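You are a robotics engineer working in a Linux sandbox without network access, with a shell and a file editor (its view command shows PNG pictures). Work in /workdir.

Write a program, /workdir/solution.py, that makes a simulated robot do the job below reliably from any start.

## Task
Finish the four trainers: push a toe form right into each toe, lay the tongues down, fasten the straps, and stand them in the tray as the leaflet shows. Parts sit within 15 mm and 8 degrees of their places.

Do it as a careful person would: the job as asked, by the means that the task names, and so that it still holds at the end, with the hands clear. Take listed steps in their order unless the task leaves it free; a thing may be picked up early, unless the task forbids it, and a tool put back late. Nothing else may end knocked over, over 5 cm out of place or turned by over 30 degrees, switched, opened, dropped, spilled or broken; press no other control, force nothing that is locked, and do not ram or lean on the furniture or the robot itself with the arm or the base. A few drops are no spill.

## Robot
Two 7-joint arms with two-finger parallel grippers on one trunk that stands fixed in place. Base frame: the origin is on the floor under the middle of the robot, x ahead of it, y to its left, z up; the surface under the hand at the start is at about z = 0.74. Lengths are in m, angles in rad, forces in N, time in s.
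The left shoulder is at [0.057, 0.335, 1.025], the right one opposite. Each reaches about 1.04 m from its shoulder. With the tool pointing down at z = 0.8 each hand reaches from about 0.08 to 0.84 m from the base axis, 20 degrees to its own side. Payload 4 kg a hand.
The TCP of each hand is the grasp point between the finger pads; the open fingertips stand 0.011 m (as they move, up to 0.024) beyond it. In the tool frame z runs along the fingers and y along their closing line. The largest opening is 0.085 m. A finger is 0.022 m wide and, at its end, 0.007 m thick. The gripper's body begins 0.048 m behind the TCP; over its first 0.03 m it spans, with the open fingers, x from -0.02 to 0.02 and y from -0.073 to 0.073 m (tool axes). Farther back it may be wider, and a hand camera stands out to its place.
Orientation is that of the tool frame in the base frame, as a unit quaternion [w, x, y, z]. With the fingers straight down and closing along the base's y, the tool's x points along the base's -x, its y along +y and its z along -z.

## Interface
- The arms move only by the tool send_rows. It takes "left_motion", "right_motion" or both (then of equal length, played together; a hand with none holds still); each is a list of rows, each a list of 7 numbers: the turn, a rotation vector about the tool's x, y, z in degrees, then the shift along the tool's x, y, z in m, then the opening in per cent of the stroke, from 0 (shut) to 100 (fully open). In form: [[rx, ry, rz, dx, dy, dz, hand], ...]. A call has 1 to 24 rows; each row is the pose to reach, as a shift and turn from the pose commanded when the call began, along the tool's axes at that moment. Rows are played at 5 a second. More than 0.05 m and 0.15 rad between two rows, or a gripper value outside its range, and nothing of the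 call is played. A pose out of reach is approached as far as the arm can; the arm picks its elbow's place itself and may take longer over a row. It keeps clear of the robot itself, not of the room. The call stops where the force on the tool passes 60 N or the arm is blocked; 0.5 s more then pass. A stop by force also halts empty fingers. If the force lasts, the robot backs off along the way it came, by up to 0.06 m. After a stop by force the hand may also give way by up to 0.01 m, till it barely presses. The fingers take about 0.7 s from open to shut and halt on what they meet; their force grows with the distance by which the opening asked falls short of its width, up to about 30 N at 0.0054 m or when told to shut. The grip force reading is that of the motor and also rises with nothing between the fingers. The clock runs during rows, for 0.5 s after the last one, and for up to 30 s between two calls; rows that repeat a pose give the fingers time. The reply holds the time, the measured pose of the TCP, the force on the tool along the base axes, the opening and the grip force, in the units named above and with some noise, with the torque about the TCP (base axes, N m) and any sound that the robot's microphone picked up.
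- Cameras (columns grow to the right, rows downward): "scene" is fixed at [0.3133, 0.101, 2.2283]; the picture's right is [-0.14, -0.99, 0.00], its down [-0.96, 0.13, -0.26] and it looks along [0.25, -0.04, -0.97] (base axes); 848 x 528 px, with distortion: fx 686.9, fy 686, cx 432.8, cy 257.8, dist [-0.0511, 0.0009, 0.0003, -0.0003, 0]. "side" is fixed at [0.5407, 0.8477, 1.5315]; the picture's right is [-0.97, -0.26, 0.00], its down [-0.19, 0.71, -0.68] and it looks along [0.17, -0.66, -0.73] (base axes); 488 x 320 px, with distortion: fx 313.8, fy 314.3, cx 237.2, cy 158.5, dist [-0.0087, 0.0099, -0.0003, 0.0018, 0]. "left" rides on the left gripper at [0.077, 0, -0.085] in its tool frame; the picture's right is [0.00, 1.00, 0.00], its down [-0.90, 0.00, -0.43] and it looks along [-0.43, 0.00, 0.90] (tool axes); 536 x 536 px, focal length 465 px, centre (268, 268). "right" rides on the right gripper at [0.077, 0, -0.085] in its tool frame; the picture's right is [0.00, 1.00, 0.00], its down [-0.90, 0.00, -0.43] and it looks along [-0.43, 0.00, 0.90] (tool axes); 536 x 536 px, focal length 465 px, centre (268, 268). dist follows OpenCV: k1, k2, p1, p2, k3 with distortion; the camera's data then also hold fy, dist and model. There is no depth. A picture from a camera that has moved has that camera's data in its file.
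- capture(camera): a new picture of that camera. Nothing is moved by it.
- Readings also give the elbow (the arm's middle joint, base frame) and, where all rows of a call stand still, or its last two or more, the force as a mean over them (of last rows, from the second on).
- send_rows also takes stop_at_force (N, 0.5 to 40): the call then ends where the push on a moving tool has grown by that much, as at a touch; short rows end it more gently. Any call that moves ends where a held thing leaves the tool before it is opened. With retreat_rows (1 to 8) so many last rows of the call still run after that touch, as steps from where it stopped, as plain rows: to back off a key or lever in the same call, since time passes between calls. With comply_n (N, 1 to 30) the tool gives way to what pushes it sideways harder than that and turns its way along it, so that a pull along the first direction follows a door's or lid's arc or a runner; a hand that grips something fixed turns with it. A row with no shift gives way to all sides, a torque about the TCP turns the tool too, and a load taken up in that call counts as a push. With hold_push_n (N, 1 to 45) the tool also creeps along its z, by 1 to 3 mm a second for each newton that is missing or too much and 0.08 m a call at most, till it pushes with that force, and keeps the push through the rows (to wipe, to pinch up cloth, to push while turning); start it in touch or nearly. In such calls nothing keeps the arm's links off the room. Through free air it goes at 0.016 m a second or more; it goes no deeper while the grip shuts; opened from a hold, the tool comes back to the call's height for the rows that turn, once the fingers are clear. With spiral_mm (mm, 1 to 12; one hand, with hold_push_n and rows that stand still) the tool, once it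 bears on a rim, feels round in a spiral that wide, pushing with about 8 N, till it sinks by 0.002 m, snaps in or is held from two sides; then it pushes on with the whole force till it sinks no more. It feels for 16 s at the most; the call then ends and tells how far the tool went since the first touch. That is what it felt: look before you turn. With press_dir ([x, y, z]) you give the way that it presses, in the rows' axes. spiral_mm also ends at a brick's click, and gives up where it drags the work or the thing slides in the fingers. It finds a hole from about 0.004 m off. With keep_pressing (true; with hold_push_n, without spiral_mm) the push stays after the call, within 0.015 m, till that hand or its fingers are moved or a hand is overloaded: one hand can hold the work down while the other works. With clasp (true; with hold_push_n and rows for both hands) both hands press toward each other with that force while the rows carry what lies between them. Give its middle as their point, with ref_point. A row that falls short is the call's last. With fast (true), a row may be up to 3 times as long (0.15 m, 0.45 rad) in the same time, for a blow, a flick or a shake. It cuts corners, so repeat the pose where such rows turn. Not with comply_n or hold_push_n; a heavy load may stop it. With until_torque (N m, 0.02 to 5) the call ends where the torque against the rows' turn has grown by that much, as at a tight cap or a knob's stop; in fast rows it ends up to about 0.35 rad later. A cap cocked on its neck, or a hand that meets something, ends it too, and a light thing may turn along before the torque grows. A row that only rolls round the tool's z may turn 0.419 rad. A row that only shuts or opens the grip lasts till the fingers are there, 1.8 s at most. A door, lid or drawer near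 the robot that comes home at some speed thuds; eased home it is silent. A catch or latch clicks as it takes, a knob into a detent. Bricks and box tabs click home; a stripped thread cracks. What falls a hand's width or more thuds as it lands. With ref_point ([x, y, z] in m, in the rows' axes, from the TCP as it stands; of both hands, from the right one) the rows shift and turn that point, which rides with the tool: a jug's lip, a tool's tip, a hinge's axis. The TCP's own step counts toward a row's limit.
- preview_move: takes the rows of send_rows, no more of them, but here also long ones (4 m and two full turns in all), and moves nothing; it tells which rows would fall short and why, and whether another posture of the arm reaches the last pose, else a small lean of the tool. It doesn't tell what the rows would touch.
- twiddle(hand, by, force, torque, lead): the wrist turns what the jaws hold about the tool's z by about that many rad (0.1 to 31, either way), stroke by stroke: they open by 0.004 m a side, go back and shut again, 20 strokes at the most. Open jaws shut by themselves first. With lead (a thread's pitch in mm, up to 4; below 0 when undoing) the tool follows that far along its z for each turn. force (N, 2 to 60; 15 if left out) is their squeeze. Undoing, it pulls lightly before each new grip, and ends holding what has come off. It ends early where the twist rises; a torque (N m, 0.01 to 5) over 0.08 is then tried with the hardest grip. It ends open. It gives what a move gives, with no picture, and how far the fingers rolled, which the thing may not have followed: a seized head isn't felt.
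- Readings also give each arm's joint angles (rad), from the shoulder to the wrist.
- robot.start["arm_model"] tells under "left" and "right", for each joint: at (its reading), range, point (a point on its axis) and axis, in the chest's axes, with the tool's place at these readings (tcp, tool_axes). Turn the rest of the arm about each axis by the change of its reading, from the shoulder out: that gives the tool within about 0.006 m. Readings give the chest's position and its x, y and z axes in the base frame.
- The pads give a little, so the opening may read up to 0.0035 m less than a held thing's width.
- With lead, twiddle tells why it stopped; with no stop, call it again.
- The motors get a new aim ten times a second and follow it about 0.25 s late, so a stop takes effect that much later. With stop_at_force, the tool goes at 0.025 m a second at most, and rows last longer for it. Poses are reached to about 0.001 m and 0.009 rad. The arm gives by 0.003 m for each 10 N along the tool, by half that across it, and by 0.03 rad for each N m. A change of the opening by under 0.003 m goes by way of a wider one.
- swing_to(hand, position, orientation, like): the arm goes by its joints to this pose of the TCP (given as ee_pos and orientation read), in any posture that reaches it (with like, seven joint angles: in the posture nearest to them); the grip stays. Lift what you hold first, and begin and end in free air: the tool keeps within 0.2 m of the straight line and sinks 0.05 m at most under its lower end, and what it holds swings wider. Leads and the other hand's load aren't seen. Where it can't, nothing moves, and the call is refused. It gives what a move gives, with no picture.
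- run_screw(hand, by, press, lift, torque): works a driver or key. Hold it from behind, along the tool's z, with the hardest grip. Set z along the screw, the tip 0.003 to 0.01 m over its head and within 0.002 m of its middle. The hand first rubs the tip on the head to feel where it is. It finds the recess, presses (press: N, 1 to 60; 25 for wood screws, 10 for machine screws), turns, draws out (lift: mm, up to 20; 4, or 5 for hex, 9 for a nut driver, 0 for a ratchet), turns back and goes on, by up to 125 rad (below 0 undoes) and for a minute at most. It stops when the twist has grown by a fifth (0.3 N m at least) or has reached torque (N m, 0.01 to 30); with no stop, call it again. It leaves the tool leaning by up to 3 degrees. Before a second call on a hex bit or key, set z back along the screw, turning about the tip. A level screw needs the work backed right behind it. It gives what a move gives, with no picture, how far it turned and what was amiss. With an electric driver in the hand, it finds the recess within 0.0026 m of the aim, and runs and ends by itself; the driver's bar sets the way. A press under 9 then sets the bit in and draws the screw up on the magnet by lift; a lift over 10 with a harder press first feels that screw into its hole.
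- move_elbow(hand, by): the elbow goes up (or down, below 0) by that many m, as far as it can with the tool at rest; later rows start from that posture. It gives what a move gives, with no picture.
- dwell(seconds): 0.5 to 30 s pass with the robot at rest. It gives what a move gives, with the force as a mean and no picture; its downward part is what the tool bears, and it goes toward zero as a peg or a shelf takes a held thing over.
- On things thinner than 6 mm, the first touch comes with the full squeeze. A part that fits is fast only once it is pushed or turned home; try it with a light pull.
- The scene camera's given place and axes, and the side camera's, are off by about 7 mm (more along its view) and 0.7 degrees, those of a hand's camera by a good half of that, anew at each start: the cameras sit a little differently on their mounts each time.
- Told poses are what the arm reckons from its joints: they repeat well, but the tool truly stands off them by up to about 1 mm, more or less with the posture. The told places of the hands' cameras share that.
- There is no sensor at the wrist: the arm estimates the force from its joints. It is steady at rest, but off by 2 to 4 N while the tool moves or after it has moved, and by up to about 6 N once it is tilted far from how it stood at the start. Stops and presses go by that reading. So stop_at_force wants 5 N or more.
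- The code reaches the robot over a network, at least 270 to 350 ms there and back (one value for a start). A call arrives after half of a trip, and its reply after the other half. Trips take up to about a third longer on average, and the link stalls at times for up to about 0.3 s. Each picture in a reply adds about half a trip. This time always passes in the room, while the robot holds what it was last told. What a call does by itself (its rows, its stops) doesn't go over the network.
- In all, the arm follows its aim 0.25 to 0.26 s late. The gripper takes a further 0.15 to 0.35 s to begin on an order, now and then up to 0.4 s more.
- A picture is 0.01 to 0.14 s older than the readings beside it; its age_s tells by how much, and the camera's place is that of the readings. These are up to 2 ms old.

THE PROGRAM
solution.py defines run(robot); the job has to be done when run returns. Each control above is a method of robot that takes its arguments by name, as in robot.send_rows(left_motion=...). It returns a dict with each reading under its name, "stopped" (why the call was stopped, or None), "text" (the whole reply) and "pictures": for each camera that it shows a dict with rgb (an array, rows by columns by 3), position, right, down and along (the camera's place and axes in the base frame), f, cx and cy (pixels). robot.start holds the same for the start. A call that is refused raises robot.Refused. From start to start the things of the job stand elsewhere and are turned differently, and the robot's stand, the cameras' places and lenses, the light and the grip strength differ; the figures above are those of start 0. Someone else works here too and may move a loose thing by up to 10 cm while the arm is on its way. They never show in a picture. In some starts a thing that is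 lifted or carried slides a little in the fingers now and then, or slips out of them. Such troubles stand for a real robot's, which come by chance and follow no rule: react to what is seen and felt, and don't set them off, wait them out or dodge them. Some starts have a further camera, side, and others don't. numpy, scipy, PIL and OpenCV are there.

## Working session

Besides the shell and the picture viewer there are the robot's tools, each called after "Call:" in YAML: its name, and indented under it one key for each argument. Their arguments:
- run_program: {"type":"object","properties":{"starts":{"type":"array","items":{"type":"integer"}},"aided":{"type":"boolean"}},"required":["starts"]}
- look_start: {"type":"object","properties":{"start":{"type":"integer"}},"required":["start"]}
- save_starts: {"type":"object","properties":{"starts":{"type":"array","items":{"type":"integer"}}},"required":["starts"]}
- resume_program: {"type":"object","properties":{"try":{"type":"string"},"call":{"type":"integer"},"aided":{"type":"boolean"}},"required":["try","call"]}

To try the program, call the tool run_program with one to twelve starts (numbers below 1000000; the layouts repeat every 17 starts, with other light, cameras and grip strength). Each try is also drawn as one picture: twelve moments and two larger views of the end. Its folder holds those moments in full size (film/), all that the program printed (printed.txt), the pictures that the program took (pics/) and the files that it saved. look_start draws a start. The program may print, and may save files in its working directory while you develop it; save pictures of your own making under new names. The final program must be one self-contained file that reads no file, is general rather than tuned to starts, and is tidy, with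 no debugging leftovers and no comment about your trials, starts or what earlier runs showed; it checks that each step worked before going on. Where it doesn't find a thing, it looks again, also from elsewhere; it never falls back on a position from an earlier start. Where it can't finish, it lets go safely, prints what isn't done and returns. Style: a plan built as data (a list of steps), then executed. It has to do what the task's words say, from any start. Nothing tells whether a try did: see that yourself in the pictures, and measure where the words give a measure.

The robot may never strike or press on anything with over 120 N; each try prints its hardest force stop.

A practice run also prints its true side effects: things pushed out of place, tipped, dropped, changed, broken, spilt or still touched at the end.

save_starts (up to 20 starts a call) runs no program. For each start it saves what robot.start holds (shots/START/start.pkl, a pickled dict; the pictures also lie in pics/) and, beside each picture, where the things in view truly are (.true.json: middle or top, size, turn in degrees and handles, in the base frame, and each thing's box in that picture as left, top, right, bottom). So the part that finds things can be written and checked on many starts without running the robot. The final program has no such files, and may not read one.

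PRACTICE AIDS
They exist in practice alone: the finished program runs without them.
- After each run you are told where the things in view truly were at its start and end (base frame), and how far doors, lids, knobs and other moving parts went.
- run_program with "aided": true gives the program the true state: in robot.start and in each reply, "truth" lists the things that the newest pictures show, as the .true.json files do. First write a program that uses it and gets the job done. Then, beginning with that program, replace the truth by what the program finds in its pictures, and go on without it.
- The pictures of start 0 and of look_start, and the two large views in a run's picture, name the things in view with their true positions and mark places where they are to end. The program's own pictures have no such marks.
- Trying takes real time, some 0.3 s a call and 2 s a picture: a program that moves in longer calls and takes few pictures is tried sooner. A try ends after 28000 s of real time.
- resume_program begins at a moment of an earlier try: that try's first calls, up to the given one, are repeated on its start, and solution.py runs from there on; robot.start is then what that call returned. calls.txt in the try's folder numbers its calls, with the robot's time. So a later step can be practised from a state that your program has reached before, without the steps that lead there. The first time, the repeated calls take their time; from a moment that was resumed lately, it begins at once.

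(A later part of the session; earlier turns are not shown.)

Call:
run_program:
  starts: [102,128,125,132,133,129,122,135]
  aided: true

```text
start 102: the program ran to its end; ended at 506 s after 194 calls; force stops 0; side effects: none; picture: runs/032_start102/film.png
truly, at the start (base frame, m): pair tray middle [0.652, 0.069, 0.752], turned -90.0 degrees; blue left trainer middle [0.635, 0.392, 0.793], turned -86.0 degrees; toe form middle [0.886, 0.482, 0.76], turned -112.0 degrees; blue right trainer middle [0.674, 0.538, 0.793], turned -93.0 degrees; toe form middle [0.879, 0.346, 0.76], turned 72.0 degrees; green left trainer middle [0.643, -0.373, 0.793], turned -89.0 degrees; toe form middle [0.835, -0.153, 0.76], turned -2.0 degrees; green right trainer middle [0.665, -0.233, 0.793], turned -90.0 degrees; toe form middle [0.904, -0.32, 0.76], turned 4.0 degrees; blue left strap end middle [0.643, 0.315, 0.88], turned to 68.8 degrees (shut 0.0, open 70.0); blue left inner collar middle [0.602, 0.362, 0.812], turned to -0.0 degrees (shut 0.0, open 28.0); green right strap end middle [0.668, -0.156, 0.88], turned to 68.8 degrees (shut 0.0, open 70.0); blue left strap middle [0.641, 0.332, 0.824], turned to 86.0 degrees (shut 0.0, open 88.0); blue left outer collar middle [0.599, 0.419, 0.812], turned to -0.0 degrees (shut 0.0, open 28.0); blue left tongue middle [0.659, 0.394, 0.845], turned to 60.0 degrees (shut 0.0, open 75.0); green right inner collar middle [0.63, -0.205, 0.812], turned to -0.0 degrees (shut 0.0, open 28.0)
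truly, at the end (base frame, m): pair tray middle [0.652, 0.069, 0.752], turned -90.0 degrees; blue left trainer middle [0.577, 0.387, 0.793], turned -84.0 degrees; toe form middle [0.624, 0.392, 0.783], turned -84.0 degrees; blue right trainer middle [0.674, 0.538, 0.793], turned -93.0 degrees; toe form middle [0.879, 0.346, 0.76], turned 72.0 degrees; green left trainer middle [0.643, -0.373, 0.793], turned -89.0 degrees; toe form middle [0.817, -0.145, 0.76], turned -17.0 degrees; green right trainer middle [0.665, -0.233, 0.793], turned -90.0 degrees; toe form middle [0.716, -0.043, 0.774], turned -29.0 degrees; blue left strap end middle [0.589, 0.307, 0.878], turned to 70.4 degrees (shut 0.0, open 70.0); blue left inner collar middle [0.546, 0.356, 0.812], turned to -0.0 degrees (shut 0.0, open 28.0); green right strap end middle [0.668, -0.156, 0.88], turned to 68.8 degrees (shut 0.0, open 70.0); blue left tongue middle [0.604, 0.391, 0.845], turned to 65.0 degrees (shut 0.0, open 75.0); blue left strap middle [0.586, 0.327, 0.824], turned to 88.0 degrees (shut 0.0, open 88.0); blue left outer collar middle [0.539, 0.412, 0.812], turned to -0.0 degrees (shut 0.0, open 28.0); green right inner collar middle [0.63, -0.205, 0.812], turned to -0.0 degrees (shut 0.0, open 28.0)
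truly, parts that move: blue left strap end turns from 0 (shut) to 70 (open) degrees: 68.8 at the start, 68.8 to 70.4 on the way, 70.4 at the end; blue left inner collar turns from 0 (shut) to 28 (open) degrees: -0 at the start, -0 to 14 on the way, -0 at the end; green right strap end turns from 0 (shut) to 70 (open) degrees: 68.8 at the start, 68.8 to 68.8 on the way, 68.8 at the end; blue left strap turns from 0 (shut) to 88 (open) degrees: 86 at the start, 86 to 88 on the way, 88 at the end; blue left outer collar turns from 0 (shut) to 28 (open) degrees: -0 at the start, -0 to 19.3 on the way, -0 at the end; blue left tongue turns from 0 (shut) to 75 (open) degrees: 60 at the start, 60 to 65.1 on the way, 65 at the end; green right inner collar turns from 0 (shut) to 28 (open) degrees: -0 at the start, -0 to -0 on the way, -0 at the end; green left strap end turns from 0 (shut) to 70 (open) degrees: 68.8 at the start, 68.8 to 68.8 on the way, 68.8 at the end
; cpu 57

start 128: the program ran to its end; ended at 480 s after 189 calls; force stops 1, the hardest at 60 N; side effects: none; picture: runs/032_start128/film.png
truly, at the start (base frame, m): pair tray middle [0.641, 0.069, 0.752], turned -90.0 degrees; blue left trainer middle [0.656, 0.365, 0.793], turned -93.0 degrees; toe form middle [0.895, 0.553, 0.76], turned 80.0 degrees; blue right trainer middle [0.644, 0.607, 0.793], turned -24.0 degrees; toe form middle [0.844, 0.324, 0.76], turned 177.0 degrees; green left trainer middle [0.653, -0.353, 0.793], turned -104.0 degrees; toe form middle [0.848, -0.148, 0.76], turned 4.0 degrees; green right trainer middle [0.65, -0.212, 0.793], turned -86.0 degrees; toe form middle [0.84, -0.378, 0.76], turned -3.0 degrees; blue left strap end middle [0.655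, 0.287, 0.88], turned to 68.8 degrees (shut 0.0, open 70.0); green right strap end middle [0.648, -0.135, 0.88], turned to 68.8 degrees (shut 0.0, open 70.0); blue left inner collar middle [0.62, 0.339, 0.812], turned to -0.0 degrees (shut 0.0, open 28.0); blue left strap middle [0.656, 0.305, 0.824], turned to 86.0 degrees (shut 0.0, open 88.0); blue left tongue middle [0.68, 0.364, 0.845], turned to 60.0 degrees (shut 0.0, open 75.0); green right inner collar middle [0.613, -0.187, 0.812], turned to -0.0 degrees (shut 0.0, open 28.0); blue left outer collar middle [0.623, 0.396, 0.812], turned to -0.0 degrees (shut 0.0, open 28.0)
truly, at the end (base frame, m): pair tray middle [0.641, 0.069, 0.752], turned -90.0 degrees; blue left trainer middle [0.599, 0.364, 0.793], turned -92.0 degrees; toe form middle [0.647, 0.362, 0.783], turned -90.0 degrees; blue right trainer middle [0.644, 0.607, 0.793], turned -24.0 degrees; toe form middle [0.844, 0.324, 0.76], turned 177.0 degrees; green left trainer middle [0.653, -0.353, 0.793], turned -104.0 degrees; toe form middle [0.662, -0.057, 0.77], turned -48.0 degrees; green right trainer middle [0.65, -0.212, 0.793], turned -86.0 degrees; toe form middle [0.84, -0.378, 0.76], turned -3.0 degrees; blue left strap end middle [0.6, 0.283, 0.878], turned to 70.4 degrees (shut 0.0, open 70.0); green right strap end middle [0.648, -0.135, 0.88], turned to 68.8 degrees (shut 0.0, open 70.0); green right outer collar middle [0.617, -0.244, 0.812], turned to -0.0 degrees (shut 0.0, open 28.0); green right inner collar middle [0.613, -0.187, 0.812], turned to -0.0 degrees (shut 0.0, open 28.0); blue left inner collar middle [0.564, 0.337, 0.812], turned to -0.0 degrees (shut 0.0, open 28.0); blue left tongue middle [0.623, 0.364, 0.845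], turned to 59.9 degrees (shut 0.0, open 75.0); blue left outer collar middle [0.566, 0.394, 0.812], turned to -0.0 degrees (shut 0.0, open 28.0)
truly, parts that move: blue left strap end turns from 0 (shut) to 70 (open) degrees: 68.8 at the start, 68.8 to 70.4 on the way, 70.4 at the end; green right strap end turns from 0 (shut) to 70 (open) degrees: 68.8 at the start, 68.8 to 68.8 on the way, 68.8 at the end; blue left inner collar turns from 0 (shut) to 28 (open) degrees: -0 at the start, -0 to 14 on the way, -0 at the end; blue left strap turns from 0 (shut) to 88 (open) degrees: 86 at the start, 86 to 88 on the way, 88 at the end; blue left tongue turns from 0 (shut) to 75 (open) degrees: 60 at the start, 59.9 to 60.2 on the way, 59.9 at the end; green right inner collar turns from 0 (shut) to 28 (open) degrees: -0 at the start, -0 to -0 on the way, -0 at the end; blue left outer collar turns from 0 (shut) to 28 (open) degrees: -0 at the start, -0 to 21.3 on the way, -0 at the end; green left strap end turns from 0 (shut) to 70 (open) degrees: 68.8 at the start, 68.8 to 68.8 on the way, 68.8 at the end
; cpu 36

start 125: the program ran to its end; ended at 593 s after 221 calls; force stops 0; side effects: none; picture: runs/032_start125/film.png
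truly, at the start (base frame, m): pair tray middle [0.711, 0.089, 0.752], turned -91.0 degrees; blue left trainer middle [0.698, 0.365, 0.793], turned -90.0 degrees; toe form middle [0.905, 0.494, 0.76], turned 179.0 degrees; blue right trainer middle [0.71, 0.528, 0.793], turned -77.0 degrees; toe form middle [0.893, 0.297, 0.76], turned 179.0 degrees; green left trainer middle [0.685, -0.331, 0.793], turned -94.0 degrees; toe form middle [0.902, -0.191, 0.76], turned -101.0 degrees; green right trainer middle [0.679, -0.201, 0.793], turned -95.0 degrees; toe form middle [0.969, -0.318, 0.76], turned -8.0 degrees; green right strap end middle [0.689, -0.124, 0.88], turned to 68.8 degrees (shut 0.0, open 70.0); green right inner collar middle [0.646, -0.17, 0.812], turned to -0.0 degrees (shut 0.0, open 28.0); blue left strap end middle [0.702, 0.288, 0.88], turned to 68.8 degrees (shut 0.0, open 70.0); green right outer collar middle [0.642, -0.227, 0.812], turned to -0.0 degrees (shut 0.0, open 28.0); green right tongue middle [0.702, -0.204, 0.845], turned to 60.0 degrees (shut 0.0, open 75.0); green right strap middle [0.687, -0.142, 0.824], turned to 86.0 degrees (shut 0.0, open 88.0); blue left inner collar middle [0.664, 0.337, 0.812], turned to -0.0 degrees (shut 0.0, open 28.0)
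truly, at the end (base frame, m): pair tray middle [0.711, 0.089, 0.752], turned -91.0 degrees; blue left trainer middle [0.64, 0.36, 0.793], turned -88.0 degrees; toe form middle [0.688, 0.361, 0.783], turned -87.0 degrees; blue right trainer middle [0.71, 0.528, 0.793], turned -77.0 degrees; toe form middle [0.885, 0.209, 0.76], turned -178.0 degrees; green left trainer middle [0.685, -0.331, 0.793], turned -94.0 degrees; toe form middle [0.657, -0.202, 0.804], turned 160.0 degrees; green right trainer middle [0.679, -0.201, 0.793], turned -95.0 degrees; toe form middle [0.652, -0.201, 0.846], turned -90.0 degrees; green right strap end middle [0.689, -0.124, 0.88], turned to 68.8 degrees (shut 0.0, open 70.0); green right inner collar middle [0.646, -0.17, 0.812], turned to 0.0 degrees (shut 0.0, open 28.0); green right strap middle [0.687, -0.142, 0.824], turned to 86.0 degrees (shut 0.0, open 88.0); green right tongue middle [0.702, -0.204, 0.845], turned to 60.1 degrees (shut 0.0, open 75.0); green right outer collar middle [0.642, -0.227, 0.812], turned to 0.1 degrees (shut 0.0, open 28.0); green left outer collar middle [0.652, -0.3, 0.812], turned to -0.0 degrees (shut 0.0, open 28.0); green left tongue middle [0.709, -0.332, 0.845], turned to 60.0 degrees (shut 0.0, open 75.0)
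truly, parts that move: green right strap end turns from 0 (shut) to 70 (open) degrees: 68.8 at the start, 68.8 to 68.8 on the way, 68.8 at the end; green right inner collar turns from 0 (shut) to 28 (open) degrees: -0 at the start, -0 to -0 on the way, 0 at the end; blue left strap end turns from 0 (shut) to 70 (open) degrees: 68.8 at the start, 68.8 to 70.4 on the way, 70.4 at the end; green right outer collar turns from 0 (shut) to 28 (open) degrees: -0 at the start, -0 to 0.1 on the way, 0.1 at the end; green right tongue turns from 0 (shut) to 75 (open) degrees: 60 at the start, 60 to 60.1 on the way, 60.1 at the end; green right strap turns from 0 (shut) to 88 (open) degrees: 86 at the start, 86 to 86 on the way, 86 at the end; blue left inner collar turns from 0 (shut) to 28 (open) degrees: -0 at the start, -0 to 14 on the way, -0 at the end; blue left strap turns from 0 (shut) to 88 (open) degrees: 86 at the start, 86 to 88 on the way, 88 at the end
; cpu 43

start 132: the program ran to its end; ended at 757 s after 277 calls; force stops 0; side effects: none; picture: runs/032_start132/film.png
truly, at the start (base frame, m): pair tray middle [0.725, 0.08, 0.752], turned -90.0 degrees; blue left trainer middle [0.712, 0.368, 0.793], turned -85.0 degrees; toe form middle [0.913, 0.513, 0.76], turned 111.0 degrees; blue right trainer middle [0.678, 0.518, 0.793], turned -84.0 degrees; toe form middle [0.885, 0.363, 0.76], turned 179.0 degrees; green left trainer middle [0.672, -0.335, 0.793], turned -90.0 degrees; toe form middle [0.978, -0.208, 0.76], turned 92.0 degrees; green right trainer middle [0.698, -0.218, 0.793], turned -92.0 degrees; toe form middle [0.879, -0.364, 0.76], turned 155.0 degrees; green right strap end middle [0.704, -0.141, 0.88],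 turned to 68.8 degrees (shut 0.0, open 70.0); green right inner collar middle [0.664, -0.188, 0.812], turned to -0.0 degrees (shut 0.0, open 28.0); green right strap middle [0.703, -0.158, 0.824], turned to 86.0 degrees (shut 0.0, open 88.0); green right outer collar middle [0.662, -0.245, 0.812], turned to -0.0 degrees (shut 0.0, open 28.0); green right tongue middle [0.721, -0.219, 0.845], turned to 60.0 degrees (shut 0.0, open 75.0); green left outer collar middle [0.638, -0.306, 0.812], turned to -0.0 degrees (shut 0.0, open 28.0); green left tongue middle [0.696, -0.334, 0.845], turned to 60.0 degrees (shut 0.0, open 75.0)
truly, at the end (base frame, m): pair tray middle [0.725, 0.08, 0.752], turned -90.0 degrees; blue left trainer middle [0.654, 0.36, 0.793], turned -88.0 degrees; toe form middle [0.702, 0.361, 0.783], turned -88.0 degrees; blue right trainer middle [0.678, 0.518, 0.793], turned -84.0 degrees; toe form middle [0.645, 0.524, 0.816], turned -14.0 degrees; green left trainer middle [0.672, -0.335, 0.793], turned -90.0 degrees; toe form middle [0.846, -0.198, 0.751], turned -179.0 degrees; green right trainer middle [0.698, -0.218, 0.793], turned -92.0 degrees; toe form middle [0.675, -0.212, 0.805], turned 22.0 degrees; green right strap end middle [0.704, -0.14, 0.879], turned to 69.1 degrees (shut 0.0, open 70.0); green right strap middle [0.703, -0.158, 0.824], turned to 86.4 degrees (shut 0.0, open 88.0); green right inner collar middle [0.664, -0.188, 0.812], turned to -0.0 degrees (shut 0.0, open 28.0); green right tongue middle [0.721, -0.219, 0.845], turned to 60.0 degrees (shut 0.0, open 75.0); green right outer collar middle [0.662, -0.245, 0.812], turned to -0.0 degrees (shut 0.0, open 28.0); green left outer collar middle [0.638, -0.306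, 0.812], turned to -0.0 degrees (shut 0.0, open 28.0); green left tongue middle [0.696, -0.334, 0.845], turned to 60.0 degrees (shut 0.0, open 75.0)
truly, parts that move: green right strap end turns from 0 (shut) to 70 (open) degrees: 68.8 at the start, 68.8 to 69.1 on the way, 69.1 at the end; green right inner collar turns from 0 (shut) to 28 (open) degrees: -0 at the start, -0 to -0 on the way, -0 at the end; green right strap turns from 0 (shut) to 88 (open) degrees: 86 at the start, 86 to 86.4 on the way, 86.4 at the end; green right outer collar turns from 0 (shut) to 28 (open) degrees: -0 at the start, -0 to -0 on the way, -0 at the end; green right tongue turns from 0 (shut) to 75 (open) degrees: 60 at the start, 60 to 60 on the way, 60 at the end; green left outer collar turns from 0 (shut) to 28 (open) degrees: -0 at the start, -0 to -0 on the way, -0 at the end; green left tongue turns from 0 (shut) to 75 (open) degrees: 60 at the start, 60 to 60 on the way, 60 at the end; green left strap end turns from 0 (shut) to 70 (open) degrees: 68.8 at the start, 68.8 to 68.8 on the way, 68.8 at the end
; cpu 49

start 133: the program ran to its end; ended at 853 s after 315 calls; force stops 0; side effects: none; picture: runs/032_start133/film.png
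truly, at the start (base frame, m): pair tray middle [0.65, 0.07, 0.752], turned -93.0 degrees; blue left trainer middle [0.66, 0.375, 0.793], turned -90.0 degrees; toe form middle [0.937, 0.512, 0.76], turned 48.0 degrees; blue right trainer middle [0.665, 0.537, 0.793], turned -80.0 degrees; toe form middle [0.831, 0.364, 0.76], turned -178.0 degrees; green left trainer middle [0.664, -0.379, 0.793], turned -60.0 degrees; toe form middle [0.846, -0.124, 0.76], turned -3.0 degrees; green right trainer middle [0.651, -0.21, 0.793], turned -92.0 degrees; toe form middle [0.849, -0.333, 0.76], turned -11.0 degrees; blue left strap end middle [0.664, 0.298, 0.88], turned to 68.8 degrees (shut 0.0, open 70.0); blue left inner collar middle [0.626, 0.347, 0.812], turned to -0.0 degrees (shut 0.0, open 28.0); green right strap end middle [0.657, -0.133, 0.88], turned to 68.8 degrees (shut 0.0, open 70.0); blue left strap middle [0.663, 0.315, 0.824], turned to 86.0 degrees (shut 0.0, open 88.0); blue left tongue middle [0.684, 0.376, 0.845], turned to 60.0 degrees (shut 0.0, open 75.0); blue left outer collar middle [0.625, 0.404, 0.812], turned to -0.0 degrees (shut 0.0, open 28.0); green right inner collar middle [0.617, -0.181, 0.812], turned to -0.0 degrees (shut 0.0, open 28.0)
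truly, at the end (base frame, m): pair tray middle [0.65, 0.07, 0.752], turned -93.0 degrees; blue left trainer middle [0.587, 0.376, 0.793], turned -89.0 degrees; toe form middle [0.637, 0.543, 0.814], turned -13.0 degrees; blue right trainer middle [0.665, 0.537, 0.793], turned -80.0 degrees; toe form middle [0.635, 0.377, 0.783], turned -88.0 degrees; green left trainer middle [0.664, -0.379, 0.793], turned -60.0 degrees; toe form middle [0.602, -0.315, 0.751], turned 143.0 degrees; green right trainer middle [0.651, -0.21, 0.793], turned -92.0 degrees; toe form middle [0.623, -0.199, 0.814], turned -20.0 degrees; green right strap end middle [0.657, -0.133, 0.88], turned to 68.8 degrees (shut 0.0, open 70.0); green right strap middle [0.656, -0.151, 0.824], turned to 86.0 degrees (shut 0.0, open 88.0); green right inner collar middle [0.617, -0.181, 0.812], turned to -0.0 degrees (shut 0.0, open 28.0); green right tongue middle [0.674, -0.212, 0.845], turned to 58.3 degrees (shut 0.0, open 75.0); green right outer collar middle [0.615, -0.238, 0.812], turned to -0.0 degrees (shut 0.0, open 28.0); green left outer collar middle [0.62, -0.371, 0.812], turned to -0.0 degrees (shut 0.0, open 28.0); green left tongue middle [0.684, -0.366, 0.845], turned to 60.0 degrees (shut 0.0, open 75.0)
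truly, parts that move: blue left strap end turns from 0 (shut) to 70 (open) degrees: 68.8 at the start, 68.8 to 70.4 on the way, 70.4 at the end; blue left inner collar turns from 0 (shut) to 28 (open) degrees: -0 at the start, -0 to 13.9 on the way, -0 at the end; green right strap end turns from 0 (shut) to 70 (open) degrees: 68.8 at the start, 68.8 to 68.8 on the way, 68.8 at the end; blue left strap turns from 0 (shut) to 88 (open) degrees: 86 at the start, 86 to 88 on the way, 88 at the end; blue left tongue turns from 0 (shut) to 75 (open) degrees: 60 at the start, 60 to 65.8 on the way, 65.7 at the end; blue left outer collar turns from 0 (shut) to 28 (open) degrees: -0 at the start, -0 to 19.8 on the way, -0 at the end; green right inner collar turns from 0 (shut) to 28 (open) degrees: -0 at the start, -0 to -0 on the way, -0 at the end; blue right outer collar turns from 0 (shut) to 28 (open) degrees: -0 at the start, -0 to -0 on the way, -0 at the end
; cpu 53

start 129: the program ran to its end; ended at 562 s after 205 calls; force stops 0; side effects: none; picture: runs/032_start129/film.png
truly, at the start (base frame, m): pair tray middle [0.713, 0.081, 0.752], turned -89.0 degrees; blue left trainer middle [0.696, 0.371, 0.793], turned -92.0 degrees; toe form middle [0.93, 0.508, 0.76], turned 112.0 degrees; blue right trainer middle [0.694, 0.565, 0.793], turned -4.0 degrees; toe form middle [0.895, 0.356, 0.76], turned -178.0 degrees; green left trainer middle [0.697, -0.374, 0.793], turned -80.0 degrees; toe form middle [0.893, -0.19, 0.76], turned 3.0 degrees; green right trainer middle [0.701, -0.232, 0.793], turned -93.0 degrees; toe form middle [0.952, -0.3, 0.76], turned 88.0 degrees; green right strap end middle [0.708, -0.155, 0.88],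 turned to 68.8 degrees (shut 0.0, open 70.0); green right inner collar middle [0.667, -0.203, 0.812], turned to -0.0 degrees (shut 0.0, open 28.0); green right strap middle [0.706, -0.173, 0.824], turned to 86.0 degrees (shut 0.0, open 88.0); blue left strap end middle [0.696, 0.294, 0.88], turned to 68.8 degrees (shut 0.0, open 70.0); green right outer collar middle [0.665, -0.26, 0.812], turned to -0.0 degrees (shut 0.0, open 28.0); green right tongue middle [0.725, -0.234, 0.845], turned to 60.0 degrees (shut 0.0, open 75.0); blue left inner collar middle [0.66, 0.345, 0.812], turned to -0.0 degrees (shut 0.0, open 28.0)
truly, at the end (base frame, m): pair tray middle [0.713, 0.081, 0.752], turned -89.0 degrees; blue left trainer middle [0.644, 0.375, 0.793], turned -90.0 degrees; toe form middle [0.692, 0.375, 0.783], turned -90.0 degrees; blue right trainer middle [0.694, 0.565, 0.793], turned -4.0 degrees; toe form middle [0.761, 0.202, 0.77], turned -64.0 degrees; green left trainer middle [0.697, -0.374, 0.793], turned -80.0 degrees; toe form middle [0.893, -0.19, 0.76], turned 3.0 degrees; green right trainer middle [0.701, -0.232, 0.793], turned -93.0 degrees; toe form middle [0.952, -0.3, 0.76], turned 88.0 degrees; blue left strap end middle [0.648, 0.294, 0.878], turned to 70.4 degrees (shut 0.0, open 70.0); blue left tongue middle [0.668, 0.376, 0.845], turned to 60.9 degrees (shut 0.0, open 75.0); blue left strap middle [0.647, 0.314, 0.824], turned to 88.0 degrees (shut 0.0, open 88.0); blue left inner collar middle [0.61, 0.347, 0.812], turned to -0.0 degrees (shut 0.0, open 28.0); blue left outer collar middle [0.609, 0.404, 0.812], turned to -0.0 degrees (shut 0.0, open 28.0); blue right inner collar middle [0.665, 0.532, 0.812], turned to -0.0 degrees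 (shut 0.0, open 28.0); blue right outer collar middle [0.721, 0.529, 0.812], turned to -0.0 degrees (shut 0.0, open 28.0)
truly, parts that move: green right strap end turns from 0 (shut) to 70 (open) degrees: 68.8 at the start, 68.8 to 68.8 on the way, 68.8 at the end; green right inner collar turns from 0 (shut) to 28 (open) degrees: -0 at the start, -0 to -0 on the way, -0 at the end; green right strap turns from 0 (shut) to 88 (open) degrees: 86 at the start, 86 to 86 on the way, 86 at the end; blue left strap end turns from 0 (shut) to 70 (open) degrees: 68.8 at the start, 68.8 to 70.4 on the way, 70.4 at the end; green right outer collar turns from 0 (shut) to 28 (open) degrees: -0 at the start, -0 to -0 on the way, -0 at the end; green right tongue turns from 0 (shut) to 75 (open) degrees: 60 at the start, 60 to 60 on the way, 60 at the end; blue left inner collar turns from 0 (shut) to 28 (open) degrees: -0 at the start, -0 to 14 on the way, -0 at the end; blue left strap turns from 0 (shut) to 88 (open) degrees: 86 at the start, 86 to 88 on the way, 88 at the end
; cpu 41

start 122: the program ran to its end; ended at 656 s after 241 calls; force stops 0; side effects: none; picture: runs/032_start122/film.png
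truly, at the start (base frame, m): pair tray middle [0.661, 0.083, 0.752], turned -90.0 degrees; blue left trainer middle [0.648, 0.397, 0.793], turned -86.0 degrees; toe form middle [0.966, 0.453, 0.76], turned 133.0 degrees; blue right trainer middle [0.628, 0.585, 0.793], turned -73.0 degrees; toe form middle [0.891, 0.305, 0.76], turned -169.0 degrees; green left trainer middle [0.642, -0.363, 0.793], turned -97.0 degrees; toe form middle [0.851, -0.193, 0.76], turned -1.0 degrees; green right trainer middle [0.643, -0.199, 0.793], turned -94.0 degrees; toe form middle [0.886, -0.339, 0.76], turned 127.0 degrees; blue left strap end middle [0.657, 0.32, 0.88], turned to 68.8 degrees (shut 0.0, open 70.0); blue left inner collar middle [0.616, 0.367, 0.812], turned to -0.0 degrees (shut 0.0, open 28.0); blue left strap middle [0.655, 0.338, 0.824], turned to 86.0 degrees (shut 0.0, open 88.0); blue left outer collar middle [0.612, 0.423, 0.812], turned to -0.0 degrees (shut 0.0, open 28.0); blue left tongue middle [0.672, 0.399, 0.845], turned to 60.0 degrees (shut 0.0, open 75.0); green right strap end middle [0.651, -0.122, 0.88], turned to 68.8 degrees (shut 0.0, open 70.0); blue right outer collar middle [0.603, 0.547, 0.812], turned to -0.0 degrees (shut 0.0, open 28.0)
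truly, at the end (base frame, m): pair tray middle [0.661, 0.083, 0.752], turned -90.0 degrees; blue left trainer middle [0.59, 0.39, 0.793], turned -82.0 degrees; toe form middle [0.638, 0.398, 0.783], turned -81.0 degrees; blue right trainer middle [0.628, 0.585, 0.793], turned -73.0 degrees; toe form middle [0.602, 0.584, 0.805], turned 41.0 degrees; green left trainer middle [0.642, -0.363, 0.793], turned -97.0 degrees; toe form middle [0.623, -0.191, 0.804], turned 22.0 degrees; green right trainer middle [0.643, -0.199, 0.793], turned -94.0 degrees; toe form middle [0.61, -0.359, 0.865], turned -97.0 degrees; green right strap end middle [0.651, -0.122, 0.88], turned to 68.8 degrees (shut 0.0, open 70.0); green right strap middle [0.649, -0.14, 0.824], turned to 86.0 degrees (shut 0.0, open 88.0); green right inner collar middle [0.61, -0.169, 0.812], turned to -0.0 degrees (shut 0.0, open 28.0); green right tongue middle [0.667, -0.201, 0.845], turned to 60.0 degrees (shut 0.0, open 75.0); green right outer collar middle [0.607, -0.226, 0.812], turned to -0.0 degrees (shut 0.0, open 28.0); green left outer collar middle [0.611, -0.33, 0.812], turned to 1.0 degrees (shut 0.0, open 28.0); green left strap end middle [0.635, -0.44, 0.88], turned to 68.8 degrees (shut 0.0, open 70.0)
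truly, parts that move: blue left strap end turns from 0 (shut) to 70 (open) degrees: 68.8 at the start, 68.8 to 70.4 on the way, 70.4 at the end; blue left inner collar turns from 0 (shut) to 28 (open) degrees: -0 at the start, -0 to 14 on the way, -0 at the end; blue left strap turns from 0 (shut) to 88 (open) degrees: 86 at the start, 86 to 88 on the way, 88 at the end; blue left outer collar turns from 0 (shut) to 28 (open) degrees: -0 at the start, -0 to 18.5 on the way, -0 at the end; blue left tongue turns from 0 (shut) to 75 (open) degrees: 60 at the start, 60 to 64.4 on the way, 64.3 at the end; green right strap end turns from 0 (shut) to 70 (open) degrees: 68.8 at the start, 68.8 to 68.8 on the way, 68.8 at the end; blue right outer collar turns from 0 (shut) to 28 (open) degrees: -0 at the start, -0 to -0 on the way, -0 at the end; green left strap end turns from 0 (shut) to 70 (open) degrees: 68.8 at the start, 68.8 to 68.8 on the way, 68.8 at the end
; cpu 45

start 135: the program ran to its end; ended at 658 s after 241 calls; force stops 0; side effects: none; picture: runs/032_start135/film.png
truly, at the start (base frame, m): pair tray middle [0.693, 0.068, 0.752], turned -91.0 degrees; blue left trainer middle [0.684, 0.372, 0.793], turned -87.0 degrees; toe form middle [0.951, 0.55, 0.76], turned -120.0 degrees; blue right trainer middle [0.681, 0.554, 0.793], turned -56.0 degrees; toe form middle [0.883, 0.306, 0.76], turned 171.0 degrees; green left trainer middle [0.686, -0.38, 0.793], turned -78.0 degrees; toe form middle [0.939, -0.192, 0.76], turned -19.0 degrees; green right trainer middle [0.712, -0.242, 0.793], turned -88.0 degrees; toe form middle [0.979, -0.389, 0.76], turned 134.0 degrees; green right strap end middle [0.713, -0.165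, 0.88], turned to 68.8 degrees (shut 0.0, open 70.0); green right inner collar middle [0.676, -0.216, 0.812], turned to -0.0 degrees (shut 0.0, open 28.0); green right strap middle [0.713, -0.183, 0.824], turned to 86.0 degrees (shut 0.0, open 88.0); blue left strap end middle [0.691, 0.295, 0.88], turned to 68.8 degrees (shut 0.0, open 70.0); green right outer collar middle [0.679, -0.273, 0.812], turned to -0.0 degrees (shut 0.0, open 28.0); green right tongue middle [0.736, -0.242, 0.845], turned to 60.0 degrees (shut 0.0, open 75.0); blue left inner collar middle [0.651, 0.342, 0.812], turned to -0.0 degrees (shut 0.0, open 28.0)
truly, at the end (base frame, m): pair tray middle [0.693, 0.068, 0.752], turned -91.0 degrees; blue left trainer middle [0.615, 0.363, 0.793], turned -82.0 degrees; toe form middle [0.662, 0.369, 0.783], turned -82.0 degrees; blue right trainer middle [0.681, 0.554, 0.793], turned -56.0 degrees; toe form middle [0.579, 0.445, 0.751], turned 86.0 degrees; green left trainer middle [0.686, -0.38, 0.793], turned -78.0 degrees; toe form middle [0.656, -0.386, 0.807], turned 17.0 degrees; green right trainer middle [0.712, -0.242, 0.793], turned -88.0 degrees; toe form middle [0.651, -0.375, 0.854], turned -68.0 degrees; green left outer collar middle [0.646, -0.359, 0.812], turned to -0.0 degrees (shut 0.0, open 28.0); green right outer collar middle [0.679, -0.273, 0.812], turned to -0.0 degrees (shut 0.0, open 28.0); green left tongue middle [0.709, -0.375, 0.845], turned to 60.0 degrees (shut 0.0, open 75.0); green right inner collar middle [0.676, -0.216, 0.812], turned to -0.0 degrees (shut 0.0, open 28.0); green right strap end middle [0.713, -0.165, 0.88], turned to 68.8 degrees (shut 0.0, open 70.0); green right tongue middle [0.736,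 -0.242, 0.845], turned to 60.0 degrees (shut 0.0, open 75.0); green left inner collar middle [0.658, -0.415, 0.812], turned to -0.0 degrees (shut 0.0, open 28.0)
truly, parts that move: green right strap end turns from 0 (shut) to 70 (open) degrees: 68.8 at the start, 68.8 to 68.8 on the way, 68.8 at the end; green right inner collar turns from 0 (shut) to 28 (open) degrees: -0 at the start, -0 to -0 on the way, -0 at the end; green right strap turns from 0 (shut) to 88 (open) degrees: 86 at the start, 86 to 86 on the way, 86 at the end; blue left strap end turns from 0 (shut) to 70 (open) degrees: 68.8 at the start, 68.8 to 70.4 on the way, 70.4 at the end; green right outer collar turns from 0 (shut) to 28 (open) degrees: -0 at the start, -0 to -0 on the way, -0 at the end; green right tongue turns from 0 (shut) to 75 (open) degrees: 60 at the start, 60 to 60 on the way, 60 at the end; blue left inner collar turns from 0 (shut) to 28 (open) degrees: -0 at the start, -0 to 14 on the way, -0 at the end; green left outer collar turns from 0 (shut) to 28 (open) degrees: -0 at the start, -0 to -0 on the way, -0 at the end
; cpu 43
```

```bash
cd /workdir; for d in runs/032_start*; do echo == $d; grep -E "^DROP|^     by|SETBACK|Traceback|Error" $d/printed.txt | sed -E 's/ trainer//; s/ +/ /g; s/\. / /g; s/\.\]/]/g; s/\[(6|7|8)[0-9]\.[0-9],.*//' | sed -z 's/\n by/ by/g' | cut -c1-220; done; for d in runs/032_start*; do grep -E "insert_form" $d/detail.txt | sed -E 's/.* (g[0-9.]+) .*inhand/\1/; s/\|.*//; s/ +/ /g' | tr '\n' ';'; echo; done; python3 dev/s.py 032 | grep -E "I:bl" | cut -c1-170
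```

```text
== runs/032_start102
LOG IndexError('list index out of range')
LOG IndexError('list index out of range')
LOG IndexError('list index out of range')
LOG IndexError('list index out of range')
LOG IndexError('list index out of range')
LOG IndexError('list index out of range')
LOG IndexError('list index out of range')
LOG IndexError('list index out of range')
LOG IndexError('list index out of range')
LOG IndexError('list index out of range')
LOG IndexError('list index out of range')
LOG IndexError('list index out of range')
LOG IndexError('list index out of range')
LOG IndexError('list index out of range')
LOG IndexError('list index out of range')
LOG IndexError('list index out of range')
LOG IndexError('list index out of range')
LOG IndexError('list index out of range')
LOG IndexError('list index out of range')
LOG IndexError('list index out of range')
LOG IndexError('list index out of range')
LOG IndexError('list index out of range')
LOG IndexError('list index out of range')
LOG IndexError('list index out of range')
LOG IndexError('list index out of range')
LOG IndexError('list index out of range')
LOG IndexError('list index out of range')
LOG IndexError('list index out of range')
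LOG IndexError('list index out of range')
LOG IndexError('list index out of range')
LOG IndexError('list index out of range')
LOG IndexError('list index out of range')
LOG IndexError('list index out of range')
LOG IndexError('list index out of range')
LOG IndexError('list index out of range')
LOG IndexError('list index out of range')
LOG IndexError('list index out of range')
LOG IndexError('list index out of range')
LOG IndexError('list index out of range')
LOG IndexError('list index out of range')
LOG IndexError('list index out of range')
LOG IndexError('list index out of range')
DROP #182 row 5/18 at [ 0.73 -0.035 0.82 ] dip 10 rel [ 63 199 80] front 0.488 => [([0.716, -0.043, 0.774], -29.0, 9)] by green right [ 49 190 34] tray [ 64 -112 34] 
SETBACK the right hand was stopped on its way
SETBACK the right hand was stopped on its way
SETBACK the right hand was stopped on its way
SETBACK the right hand was stopped on its way
SETBACK the right hand was stopped on its way
SETBACK the right hand was stopped on its way
SETBACK the right hand was stopped on its way
== runs/032_start122
LOG IndexError('list index out of range')
LOG IndexError('list index out of range')
LOG IndexError('list index out of range')
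LOG IndexError('list index out of range')
LOG IndexError('list index out of range')
LOG IndexError('list index out of range')
LOG IndexError('list index out of range')
LOG IndexError('list index out of range')
LOG IndexError('list index out of range')
LOG IndexError('list index out of range')
LOG IndexError('list index out of range')
LOG IndexError('list index out of range')
LOG IndexError('list index out of range')
LOG IndexError('list index out of range')
LOG IndexError('list index out of range')
LOG IndexError('list index out of range')
LOG IndexError('list index out of range')
LOG IndexError('list index out of range')
LOG IndexError('list index out of range')
LOG IndexError('list index out of range')
LOG IndexError('list index out of range')
LOG IndexError('list index out of range')
LOG IndexError('list index out of range')
LOG IndexError('list index out of range')
LOG IndexError('list index out of range')
LOG IndexError('list index out of range')
LOG IndexError('list index out of range')
LOG IndexError('list index out of range')
LOG IndexError('list index out of range')
LOG IndexError('list index out of range')
LOG IndexError('list index out of range')
LOG IndexError('list index out of range')
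LOG IndexError('list index out of range')
LOG IndexError('list index out of range')
LOG IndexError('list index out of range')
LOG IndexError('list index out of range')
LOG IndexError('list index out of range')
LOG IndexError('list index out of range')
LOG IndexError('list index out of range')
LOG IndexError('list index out of range')
LOG IndexError('list index out of range')
LOG IndexError('list index out of range')
SETBACK the right hand has no proper hold
DROP #192 row 27/24 at [ 0.594 -0.358 0.898] dip 58 rel [-48 0 158] front 0.486 => [([0.61, -0.359, 0.865], -97.0, 58)] by green left [-32 1 125] tray [ -52 -440 125] 
DROP #214 row 20/19 at [0.581 0.57 0.898] dip 58 rel [-48 0 158] front 0.486 => [([0.602, 0.584, 0.805], 41.0, 102)] by blue right [-24 7 65] tray [-55 503 65] 
DROP #236 row 22/18 at [ 0.595 -0.196 0.898] dip 58 rel [-48 -0 158] front 0.486 => [([0.623, -0.191, 0.804], 22.0, 102)] by green right [-20 7 64] tray [ -38 -272 64] 
== runs/032_start125
LOG IndexError('list index out of range')
LOG IndexError('list index out of range')
LOG IndexError('list index out of range')
LOG IndexError('list index out of range')
LOG IndexError('list index out of range')
LOG IndexError('list index out of range')
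LOG IndexError('list index out of range')
LOG IndexError('list index out of range')
LOG IndexError('list index out of range')
LOG IndexError('list index out of range')
LOG IndexError('list index out of range')
LOG IndexError('list index out of range')
LOG IndexError('list index out of range')
LOG IndexError('list index out of range')
LOG IndexError('list index out of range')
LOG IndexError('list index out of range')
LOG IndexError('list index out of range')
LOG IndexError('list index out of range')
LOG IndexError('list index out of range')
LOG IndexError('list index out of range')
LOG IndexError('list index out of range')
LOG IndexError('list index out of range')
LOG IndexError('list index out of range')
LOG IndexError('list index out of range')
LOG IndexError('list index out of range')
LOG IndexError('list index out of range')
LOG IndexError('list index out of range')
LOG IndexError('list index out of range')
LOG IndexError('list index out of range')
LOG IndexError('list index out of range')
LOG IndexError('list index out of range')
LOG IndexError('list index out of range')
LOG IndexError('list index out of range')
LOG IndexError('list index out of range')
LOG IndexError('list index out of range')
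LOG IndexError('list index out of range')
LOG IndexError('list index out of range')
LOG IndexError('list index out of range')
LOG IndexError('list index out of range')
LOG IndexError('list index out of range')
LOG IndexError('list index out of range')
LOG IndexError('list index out of range')
DROP #178 row 13/16 at [ 0.627 -0.197 0.957] dip 58 rel [-52 -1 217] front 0.536 => [([0.653, -0.205, 0.805], 155.0, 102)] by green right [-25 -7 65] tray [ -52 -296 65] 
DROP #217 row 24/17 at [ 0.63 -0.196 0.898] dip 58 rel [-48 0 158] front 0.536 => [([0.652, -0.201, 0.846], -90.0, 20)] by green right [-26 -3 106] tray [ -53 -292 106] 
Traceback (most recent call last):
IndexError: Cannot choose from an empty sequence
== runs/032_start128
LOG IndexError('list index out of range')
LOG IndexError('list index out of range')
LOG IndexError('list index out of range')
LOG IndexError('list index out of range')
LOG IndexError('list index out of range')
LOG IndexError('list index out of range')
LOG IndexError('list index out of range')
LOG IndexError('list index out of range')
LOG IndexError('list index out of range')
LOG IndexError('list index out of range')
LOG IndexError('list index out of range')
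LOG IndexError('list index out of range')
LOG IndexError('list index out of range')
LOG IndexError('list index out of range')
LOG IndexError('list index out of range')
LOG IndexError('list index out of range')
LOG IndexError('list index out of range')
LOG IndexError('list index out of range')
LOG IndexError('list index out of range')
LOG IndexError('list index out of range')
LOG IndexError('list index out of range')
LOG IndexError('list index out of range')
LOG IndexError('list index out of range')
LOG IndexError('list index out of range')
LOG IndexError('list index out of range')
LOG IndexError('list index out of range')
LOG IndexError('list index out of range')
LOG IndexError('list index out of range')
LOG IndexError('list index out of range')
LOG IndexError('list index out of range')
LOG IndexError('list index out of range')
LOG IndexError('list index out of range')
LOG IndexError('list index out of range')
LOG IndexError('list index out of range')
LOG IndexError('list index out of range')
LOG IndexError('list index out of range')
LOG IndexError('list index out of range')
LOG IndexError('list index out of range')
LOG IndexError('list index out of range')
LOG IndexError('list index out of range')
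LOG IndexError('list index out of range')
LOG IndexError('list index out of range')
DROP #177 row 8/22 at [ 0.65 -0.045 0.892] dip 11 rel [-75 299 152] front 0.484 => [([0.662, -0.057, 0.77], -48.0, 10)] by green right [ 22 154 30] tray [ 23 -126 30] [59.9, 88.0]
SETBACK the right hand was stopped on its way
SETBACK the right hand was stopped on its way
SETBACK the right hand was stopped on its way
SETBACK the right hand was stopped on its way
SETBACK the right hand was stopped on its way
SETBACK the right hand was stopped on its way
SETBACK the right hand was stopped on its way
== runs/032_start129
LOG IndexError('list index out of range')
LOG IndexError('list index out of range')
LOG IndexError('list index out of range')
LOG IndexError('list index out of range')
LOG IndexError('list index out of range')
LOG IndexError('list index out of range')
LOG IndexError('list index out of range')
LOG IndexError('list index out of range')
LOG IndexError('list index out of range')
LOG IndexError('list index out of range')
LOG IndexError('list index out of range')
LOG IndexError('list index out of range')
LOG IndexError('list index out of range')
LOG IndexError('list index out of range')
LOG IndexError('list index out of range')
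LOG IndexError('list index out of range')
LOG IndexError('list index out of range')
LOG IndexError('list index out of range')
LOG IndexError('list index out of range')
LOG IndexError('list index out of range')
LOG IndexError('list index out of range')
LOG IndexError('list index out of range')
LOG IndexError('list index out of range')
LOG IndexError('list index out of range')
LOG IndexError('list index out of range')
LOG IndexError('list index out of range')
LOG IndexError('list index out of range')
LOG IndexError('list index out of range')
LOG IndexError('list index out of range')
LOG IndexError('list index out of range')
LOG IndexError('list index out of range')
LOG IndexError('list index out of range')
LOG IndexError('list index out of range')
LOG IndexError('list index out of range')
LOG IndexError('list index out of range')
LOG IndexError('list index out of range')
LOG IndexError('list index out of range')
LOG IndexError('list index out of range')
LOG IndexError('list index out of range')
LOG IndexError('list index out of range')
LOG IndexError('list index out of range')
LOG IndexError('list index out of range')
DROP #198 row 7/19 at [0.787 0.281 0.814] dip 22 rel [-279 -111 74] front 0.536 => [([0.761, 0.202, 0.77], -64.0, 9)] by blue left [ 117 -173 30] tray [ 50 119 30] 
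Traceback (most recent call last):
IndexError: Cannot choose from an empty sequence
== runs/032_start132
LOG IndexError('list index out of range')
LOG IndexError('list index out of range')
LOG IndexError('list index out of range')
LOG IndexError('list index out of range')
LOG IndexError('list index out of range')
LOG IndexError('list index out of range')
LOG IndexError('list index out of range')
LOG IndexError('list index out of range')
LOG IndexError('list index out of range')
LOG IndexError('list index out of range')
LOG IndexError('list index out of range')
LOG IndexError('list index out of range')
LOG IndexError('list index out of range')
LOG IndexError('list index out of range')
LOG IndexError('list index out of range')
LOG IndexError('list index out of range')
LOG IndexError('list index out of range')
LOG IndexError('list index out of range')
LOG IndexError('list index out of range')
LOG IndexError('list index out of range')
LOG IndexError('list index out of range')
LOG IndexError('list index out of range')
LOG IndexError('list index out of range')
LOG IndexError('list index out of range')
LOG IndexError('list index out of range')
LOG IndexError('list index out of range')
LOG IndexError('list index out of range')
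LOG IndexError('list index out of range')
LOG IndexError('list index out of range')
LOG IndexError('list index out of range')
LOG IndexError('list index out of range')
LOG IndexError('list index out of range')
LOG IndexError('list index out of range')
LOG IndexError('list index out of range')
LOG IndexError('list index out of range')
LOG IndexError('list index out of range')
LOG IndexError('list index out of range')
LOG IndexError('list index out of range')
LOG IndexError('list index out of range')
LOG IndexError('list index out of range')
LOG IndexError('list index out of range')
LOG IndexError('list index out of range')
DROP #190 row 17/22 at [ 0.698 -0.157 0.953] dip 49 rel [ -3 59 213] front 0.536 => [([0.846, -0.198, 0.751], -179.0, 169)] by green right [147 24 11] tray [ 122 -279 11] [61.8]
DROP #213 row 22/17 at [0.63 0.515 0.898] dip 58 rel [-48 -0 158] front 0.536 => [([0.645, 0.524, 0.816], -14.0, 66)] by blue right [-33 7 76] tray [-81 442 76] [61.8]
DROP #254 row 8/16 at [ 0.729 -0.072 0.922] dip 26 rel [ 24 145 182] front 0.536 => [([0.708, -0.076, 0.765], -115.0, 0)] by green right [ 4 140 25] tray [ -16 -158 25] [61.8]
DROP #263 row 5/18 at [ 0.708 -0.076 0.912] dip 0 rel [ 38 258 172] front 0.536 => [([0.709, -0.076, 0.765], -116.0, 0)] by green right [ 5 140 25] tray [ -15 -158 25] [61.8]
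DROP #273 row 19/17 at [ 0.65 -0.214 0.898] dip 58 rel [-48 -0 158] front 0.536 => [([0.675, -0.212, 0.805], 22.0, 105)] by green right [-23 3 65] tray [ -49 -294 65] [61.8]
== runs/032_start133
LOG IndexError('list index out of range')
LOG IndexError('list index out of range')
LOG IndexError('list index out of range')
LOG IndexError('list index out of range')
LOG IndexError('list index out of range')
LOG IndexError('list index out of range')
LOG IndexError('list index out of range')
LOG IndexError('list index out of range')
LOG IndexError('list index out of range')
LOG IndexError('list index out of range')
LOG IndexError('list index out of range')
LOG IndexError('list index out of range')
LOG IndexError('list index out of range')
LOG IndexError('list index out of range')
LOG IndexError('list index out of range')
LOG IndexError('list index out of range')
LOG IndexError('list index out of range')
LOG IndexError('list index out of range')
LOG IndexError('list index out of range')
LOG IndexError('list index out of range')
LOG IndexError('list index out of range')
LOG IndexError('list index out of range')
LOG IndexError('list index out of range')
LOG IndexError('list index out of range')
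LOG IndexError('list index out of range')
LOG IndexError('list index out of range')
LOG IndexError('list index out of range')
LOG IndexError('list index out of range')
LOG IndexError('list index out of range')
LOG IndexError('list index out of range')
LOG IndexError('list index out of range')
LOG IndexError('list index out of range')
LOG IndexError('list index out of range')
LOG IndexError('list index out of range')
LOG IndexError('list index out of range')
LOG IndexError('list index out of range')
LOG IndexError('list index out of range')
LOG IndexError('list index out of range')
LOG IndexError('list index out of range')
LOG IndexError('list index out of range')
LOG IndexError('list index out of range')
LOG IndexError('list index out of range')
DROP #200 row 14/18 at [ 0.636 -0.226 0.955] dip 53 rel [-17 -17 215] front 0.488 => [([0.602, -0.315, 0.751], 143.0, 169)] by green left [-22 89 11] tray [ -32 -387 11] 
SETBACK the left hand was stopped on its way
DROP #250 row 6/20 at [0.729 0.243 0.817] dip 17 rel [ 14 -301 77] front 0.488 => [([0.721, 0.224, 0.765], -51.0, 0)] by blue left [ 131 -154 25] tray [ 64 156 25] 
DROP #260 row 26/17 at [0.619 0.53 0.873] dip 58 rel [-47 0 133] front 0.488 => [([0.637, 0.543, 0.814], -13.0, 63)] by blue right [-27 10 74] tray [-34 471 74] 
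SETBACK the left hand was stopped on its way
DROP #309 row 20/18 at [ 0.604 -0.208 0.898] dip 58 rel [-48 0 158] front 0.488 => [([0.623, -0.199, 0.814], -20.0, 67)] by green right [-30 10 74] tray [ -16 -271 74] 
== runs/032_start135
LOG IndexError('list index out of range')
LOG IndexError('list index out of range')
LOG IndexError('list index out of range')
LOG IndexError('list index out of range')
LOG IndexError('list index out of range')
LOG IndexError('list index out of range')
LOG IndexError('list index out of range')
LOG IndexError('list index out of range')
LOG IndexError('list index out of range')
LOG IndexError('list index out of range')
LOG IndexError('list index out of range')
LOG IndexError('list index out of range')
LOG IndexError('list index out of range')
LOG IndexError('list index out of range')
LOG IndexError('list index out of range')
LOG IndexError('list index out of range')
LOG IndexError('list index out of range')
LOG IndexError('list index out of range')
LOG IndexError('list index out of range')
LOG IndexError('list index out of range')
LOG IndexError('list index out of range')
LOG IndexError('list index out of range')
LOG IndexError('list index out of range')
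LOG IndexError('list index out of range')
LOG IndexError('list index out of range')
LOG IndexError('list index out of range')
LOG IndexError('list index out of range')
LOG IndexError('list index out of range')
LOG IndexError('list index out of range')
LOG IndexError('list index out of range')
LOG IndexError('list index out of range')
LOG IndexError('list index out of range')
LOG IndexError('list index out of range')
LOG IndexError('list index out of range')
LOG IndexError('list index out of range')
LOG IndexError('list index out of range')
LOG IndexError('list index out of range')
LOG IndexError('list index out of range')
LOG IndexError('list index out of range')
LOG IndexError('list index out of range')
LOG IndexError('list index out of range')
LOG IndexError('list index out of range')
DROP #162 row 24/18 at [ 0.64 -0.392 0.898] dip 58 rel [-48 0 158] front 0.538 => [([0.656, -0.382, 0.807], 26.0, 101)] by green left [-31 6 67] tray [ -32 -450 67] 
DROP #195 row 18/22 at [0.671 0.499 0.896] dip 54 rel [-41 -41 156] front 0.538 => [([0.579, 0.445, 0.751], 86.0, 169)] by blue left [-24 86 11] tray [-119 376 11] 
DROP #237 row 17/19 at [ 0.64 -0.392 0.898] dip 58 rel [-48 0 158] front 0.538 => [([0.651, -0.375, 0.854], -68.0, 24)] by green left [-34 14 114] tray [ -37 -443 114] 
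g48.1 [ 0. 0. -0.] dtilt -0 dyaw 0 ;g48.1 [ 0. 0. -1.] dtilt 0 dyaw -1 ;g48.1 [ 0. 0. -1.] dtilt -0 dyaw -0 ;
g47.5 [1. 0. 0.] dtilt -0 dyaw -1 ;g47.5 [ 0. 0. -1.] dtilt -0 dyaw -1 ;g47.5 [-1. 0. -0.] dtilt -0 dyaw -1 ;
g47.5 [ 1. -0. -0.] dtilt -0 dyaw -0 ;g47.5 [ 1. 0. -0.] dtilt -0 dyaw -0 ;g47.5 [ 0. 0. -1.] dtilt 0 dyaw -0 ;
g48.0 [ 0. 0. -0.] dtilt 0 dyaw 0 ;g48.0 [-0. 0. -0.] dtilt 0 dyaw 0 ;g48.0 [ 1. 0. -0.] dtilt 1 dyaw 0 ;
g47.7 [-1. 0. 0.] dtilt -0 dyaw -0 ;g47.7 [-1. 0. 0.] dtilt 0 dyaw -1 ;g47.7 [-1. -0. 0.] dtilt 0 dyaw -0 ;
g47.9 [-1. -0. 0.] dtilt -0 dyaw -0 ;g47.9 [ 0. 0. -0.] dtilt -0 dyaw -0 ;g47.9 [-0. 0. 0.] dtilt 1 dyaw -1 ;
g48.0 [ 0. -0. -0.] dtilt 0 dyaw -0 ;g48.0 [ 0. -0. 0.] dtilt 0 dyaw -0 ;g48.0 [ 1. 0. -1.] dtilt 1 dyaw -0 ;
g48.8 [2. 1. 0.] dtilt -0 dyaw -0 ;g48.8 [2. 1. 0.] dtilt -0 dyaw -0 ;g48.8 [2. 1. 0.] dtilt 2 dyaw -0 ;
  #29 I:bl P (-5,0,56 t17 y-1)s47/1 U (16,2,42 t2 y3)s33/1 U (51,-1,43 t1 y0)s2/0 [STEER -1 -> 21 gap 0.022 z 54 x -7 k 0.8] [LOG IndexError('list index out of range')]..
  #29 I:bl D D P LEFT#62 (-7,1,57 t18 y0)s49/1 U (17,3,42 t2 y2)s34/1 U (52,-2,43 t1 y0)s1/-1 [STEER -2 -> 21 gap 0.022 z 54 x -7 k 0.8] [LOG IndexError('list index out o
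  #27 I:bl N N D D P LEFT#73 (-6,2,56 t17 y3)s47/2 U (13,2,42 t2 y5)s38/0 U (51,-1,43 t1 y1)s2/-2 [STEER -2 -> 21 gap 0.022 z 54 x -7 k 0.8] [LOG IndexError('list index o
  #30 I:bl D P (-8,1,57 t18 y0)s48/1 U (26,3,42 t1 y2)s24/2 U (51,-0,43 t1 y1)s1/-2 [STEER -1 -> 21 gap 0.022 z 54 x -7 k 0.8] [LOG IndexError('list index out of range')]
  #27 I:bl D D P LEFT#60 (-12,3,57 t19 y3)s54/3 U (-6,7,49 t16 y2)s55/9 H (26,3,42 t1 y9)s25/-2 U (52,-5,43 t1 y3)s1/-6 U (51,-2,43 t1 y2)s1/-2 [STEER -4 -> 21 gap 0.022 
  #29 I:bl D D P LEFT#62 (-7,1,57 t18 y-1)s50/1 U (28,3,42 t1 y-1)s22/4 U (52,-3,43 t1 y0)s1/-1 [STEER -3 -> 21 gap 0.022 z 54 x -7 k 0.8] [LOG IndexError('list index out
  #29 I:bl D P (-12,2,57 t19 y1)s53/2 U (-7,5,49 t16 y-4)s56/13 H (11,3,44 t6 y-4)s39/6 U (10,1,43 t1 y-4)s40/4 S (43,2,43 t0 y-1)s9/3 S (51,1,43 t1 y-1)s3/2 [STEER 2 -> 
  #27 I:bl D P (-5,2,56 t17 y0)s48/2 U (17,2,42 t2 y4)s33/0 U (51,-2,43 t1 y-1)s1/-2 [STEER -1 -> 21 gap 0.022 z 54 x -7 k 0.8] [LOG IndexError('list index out of range')
```

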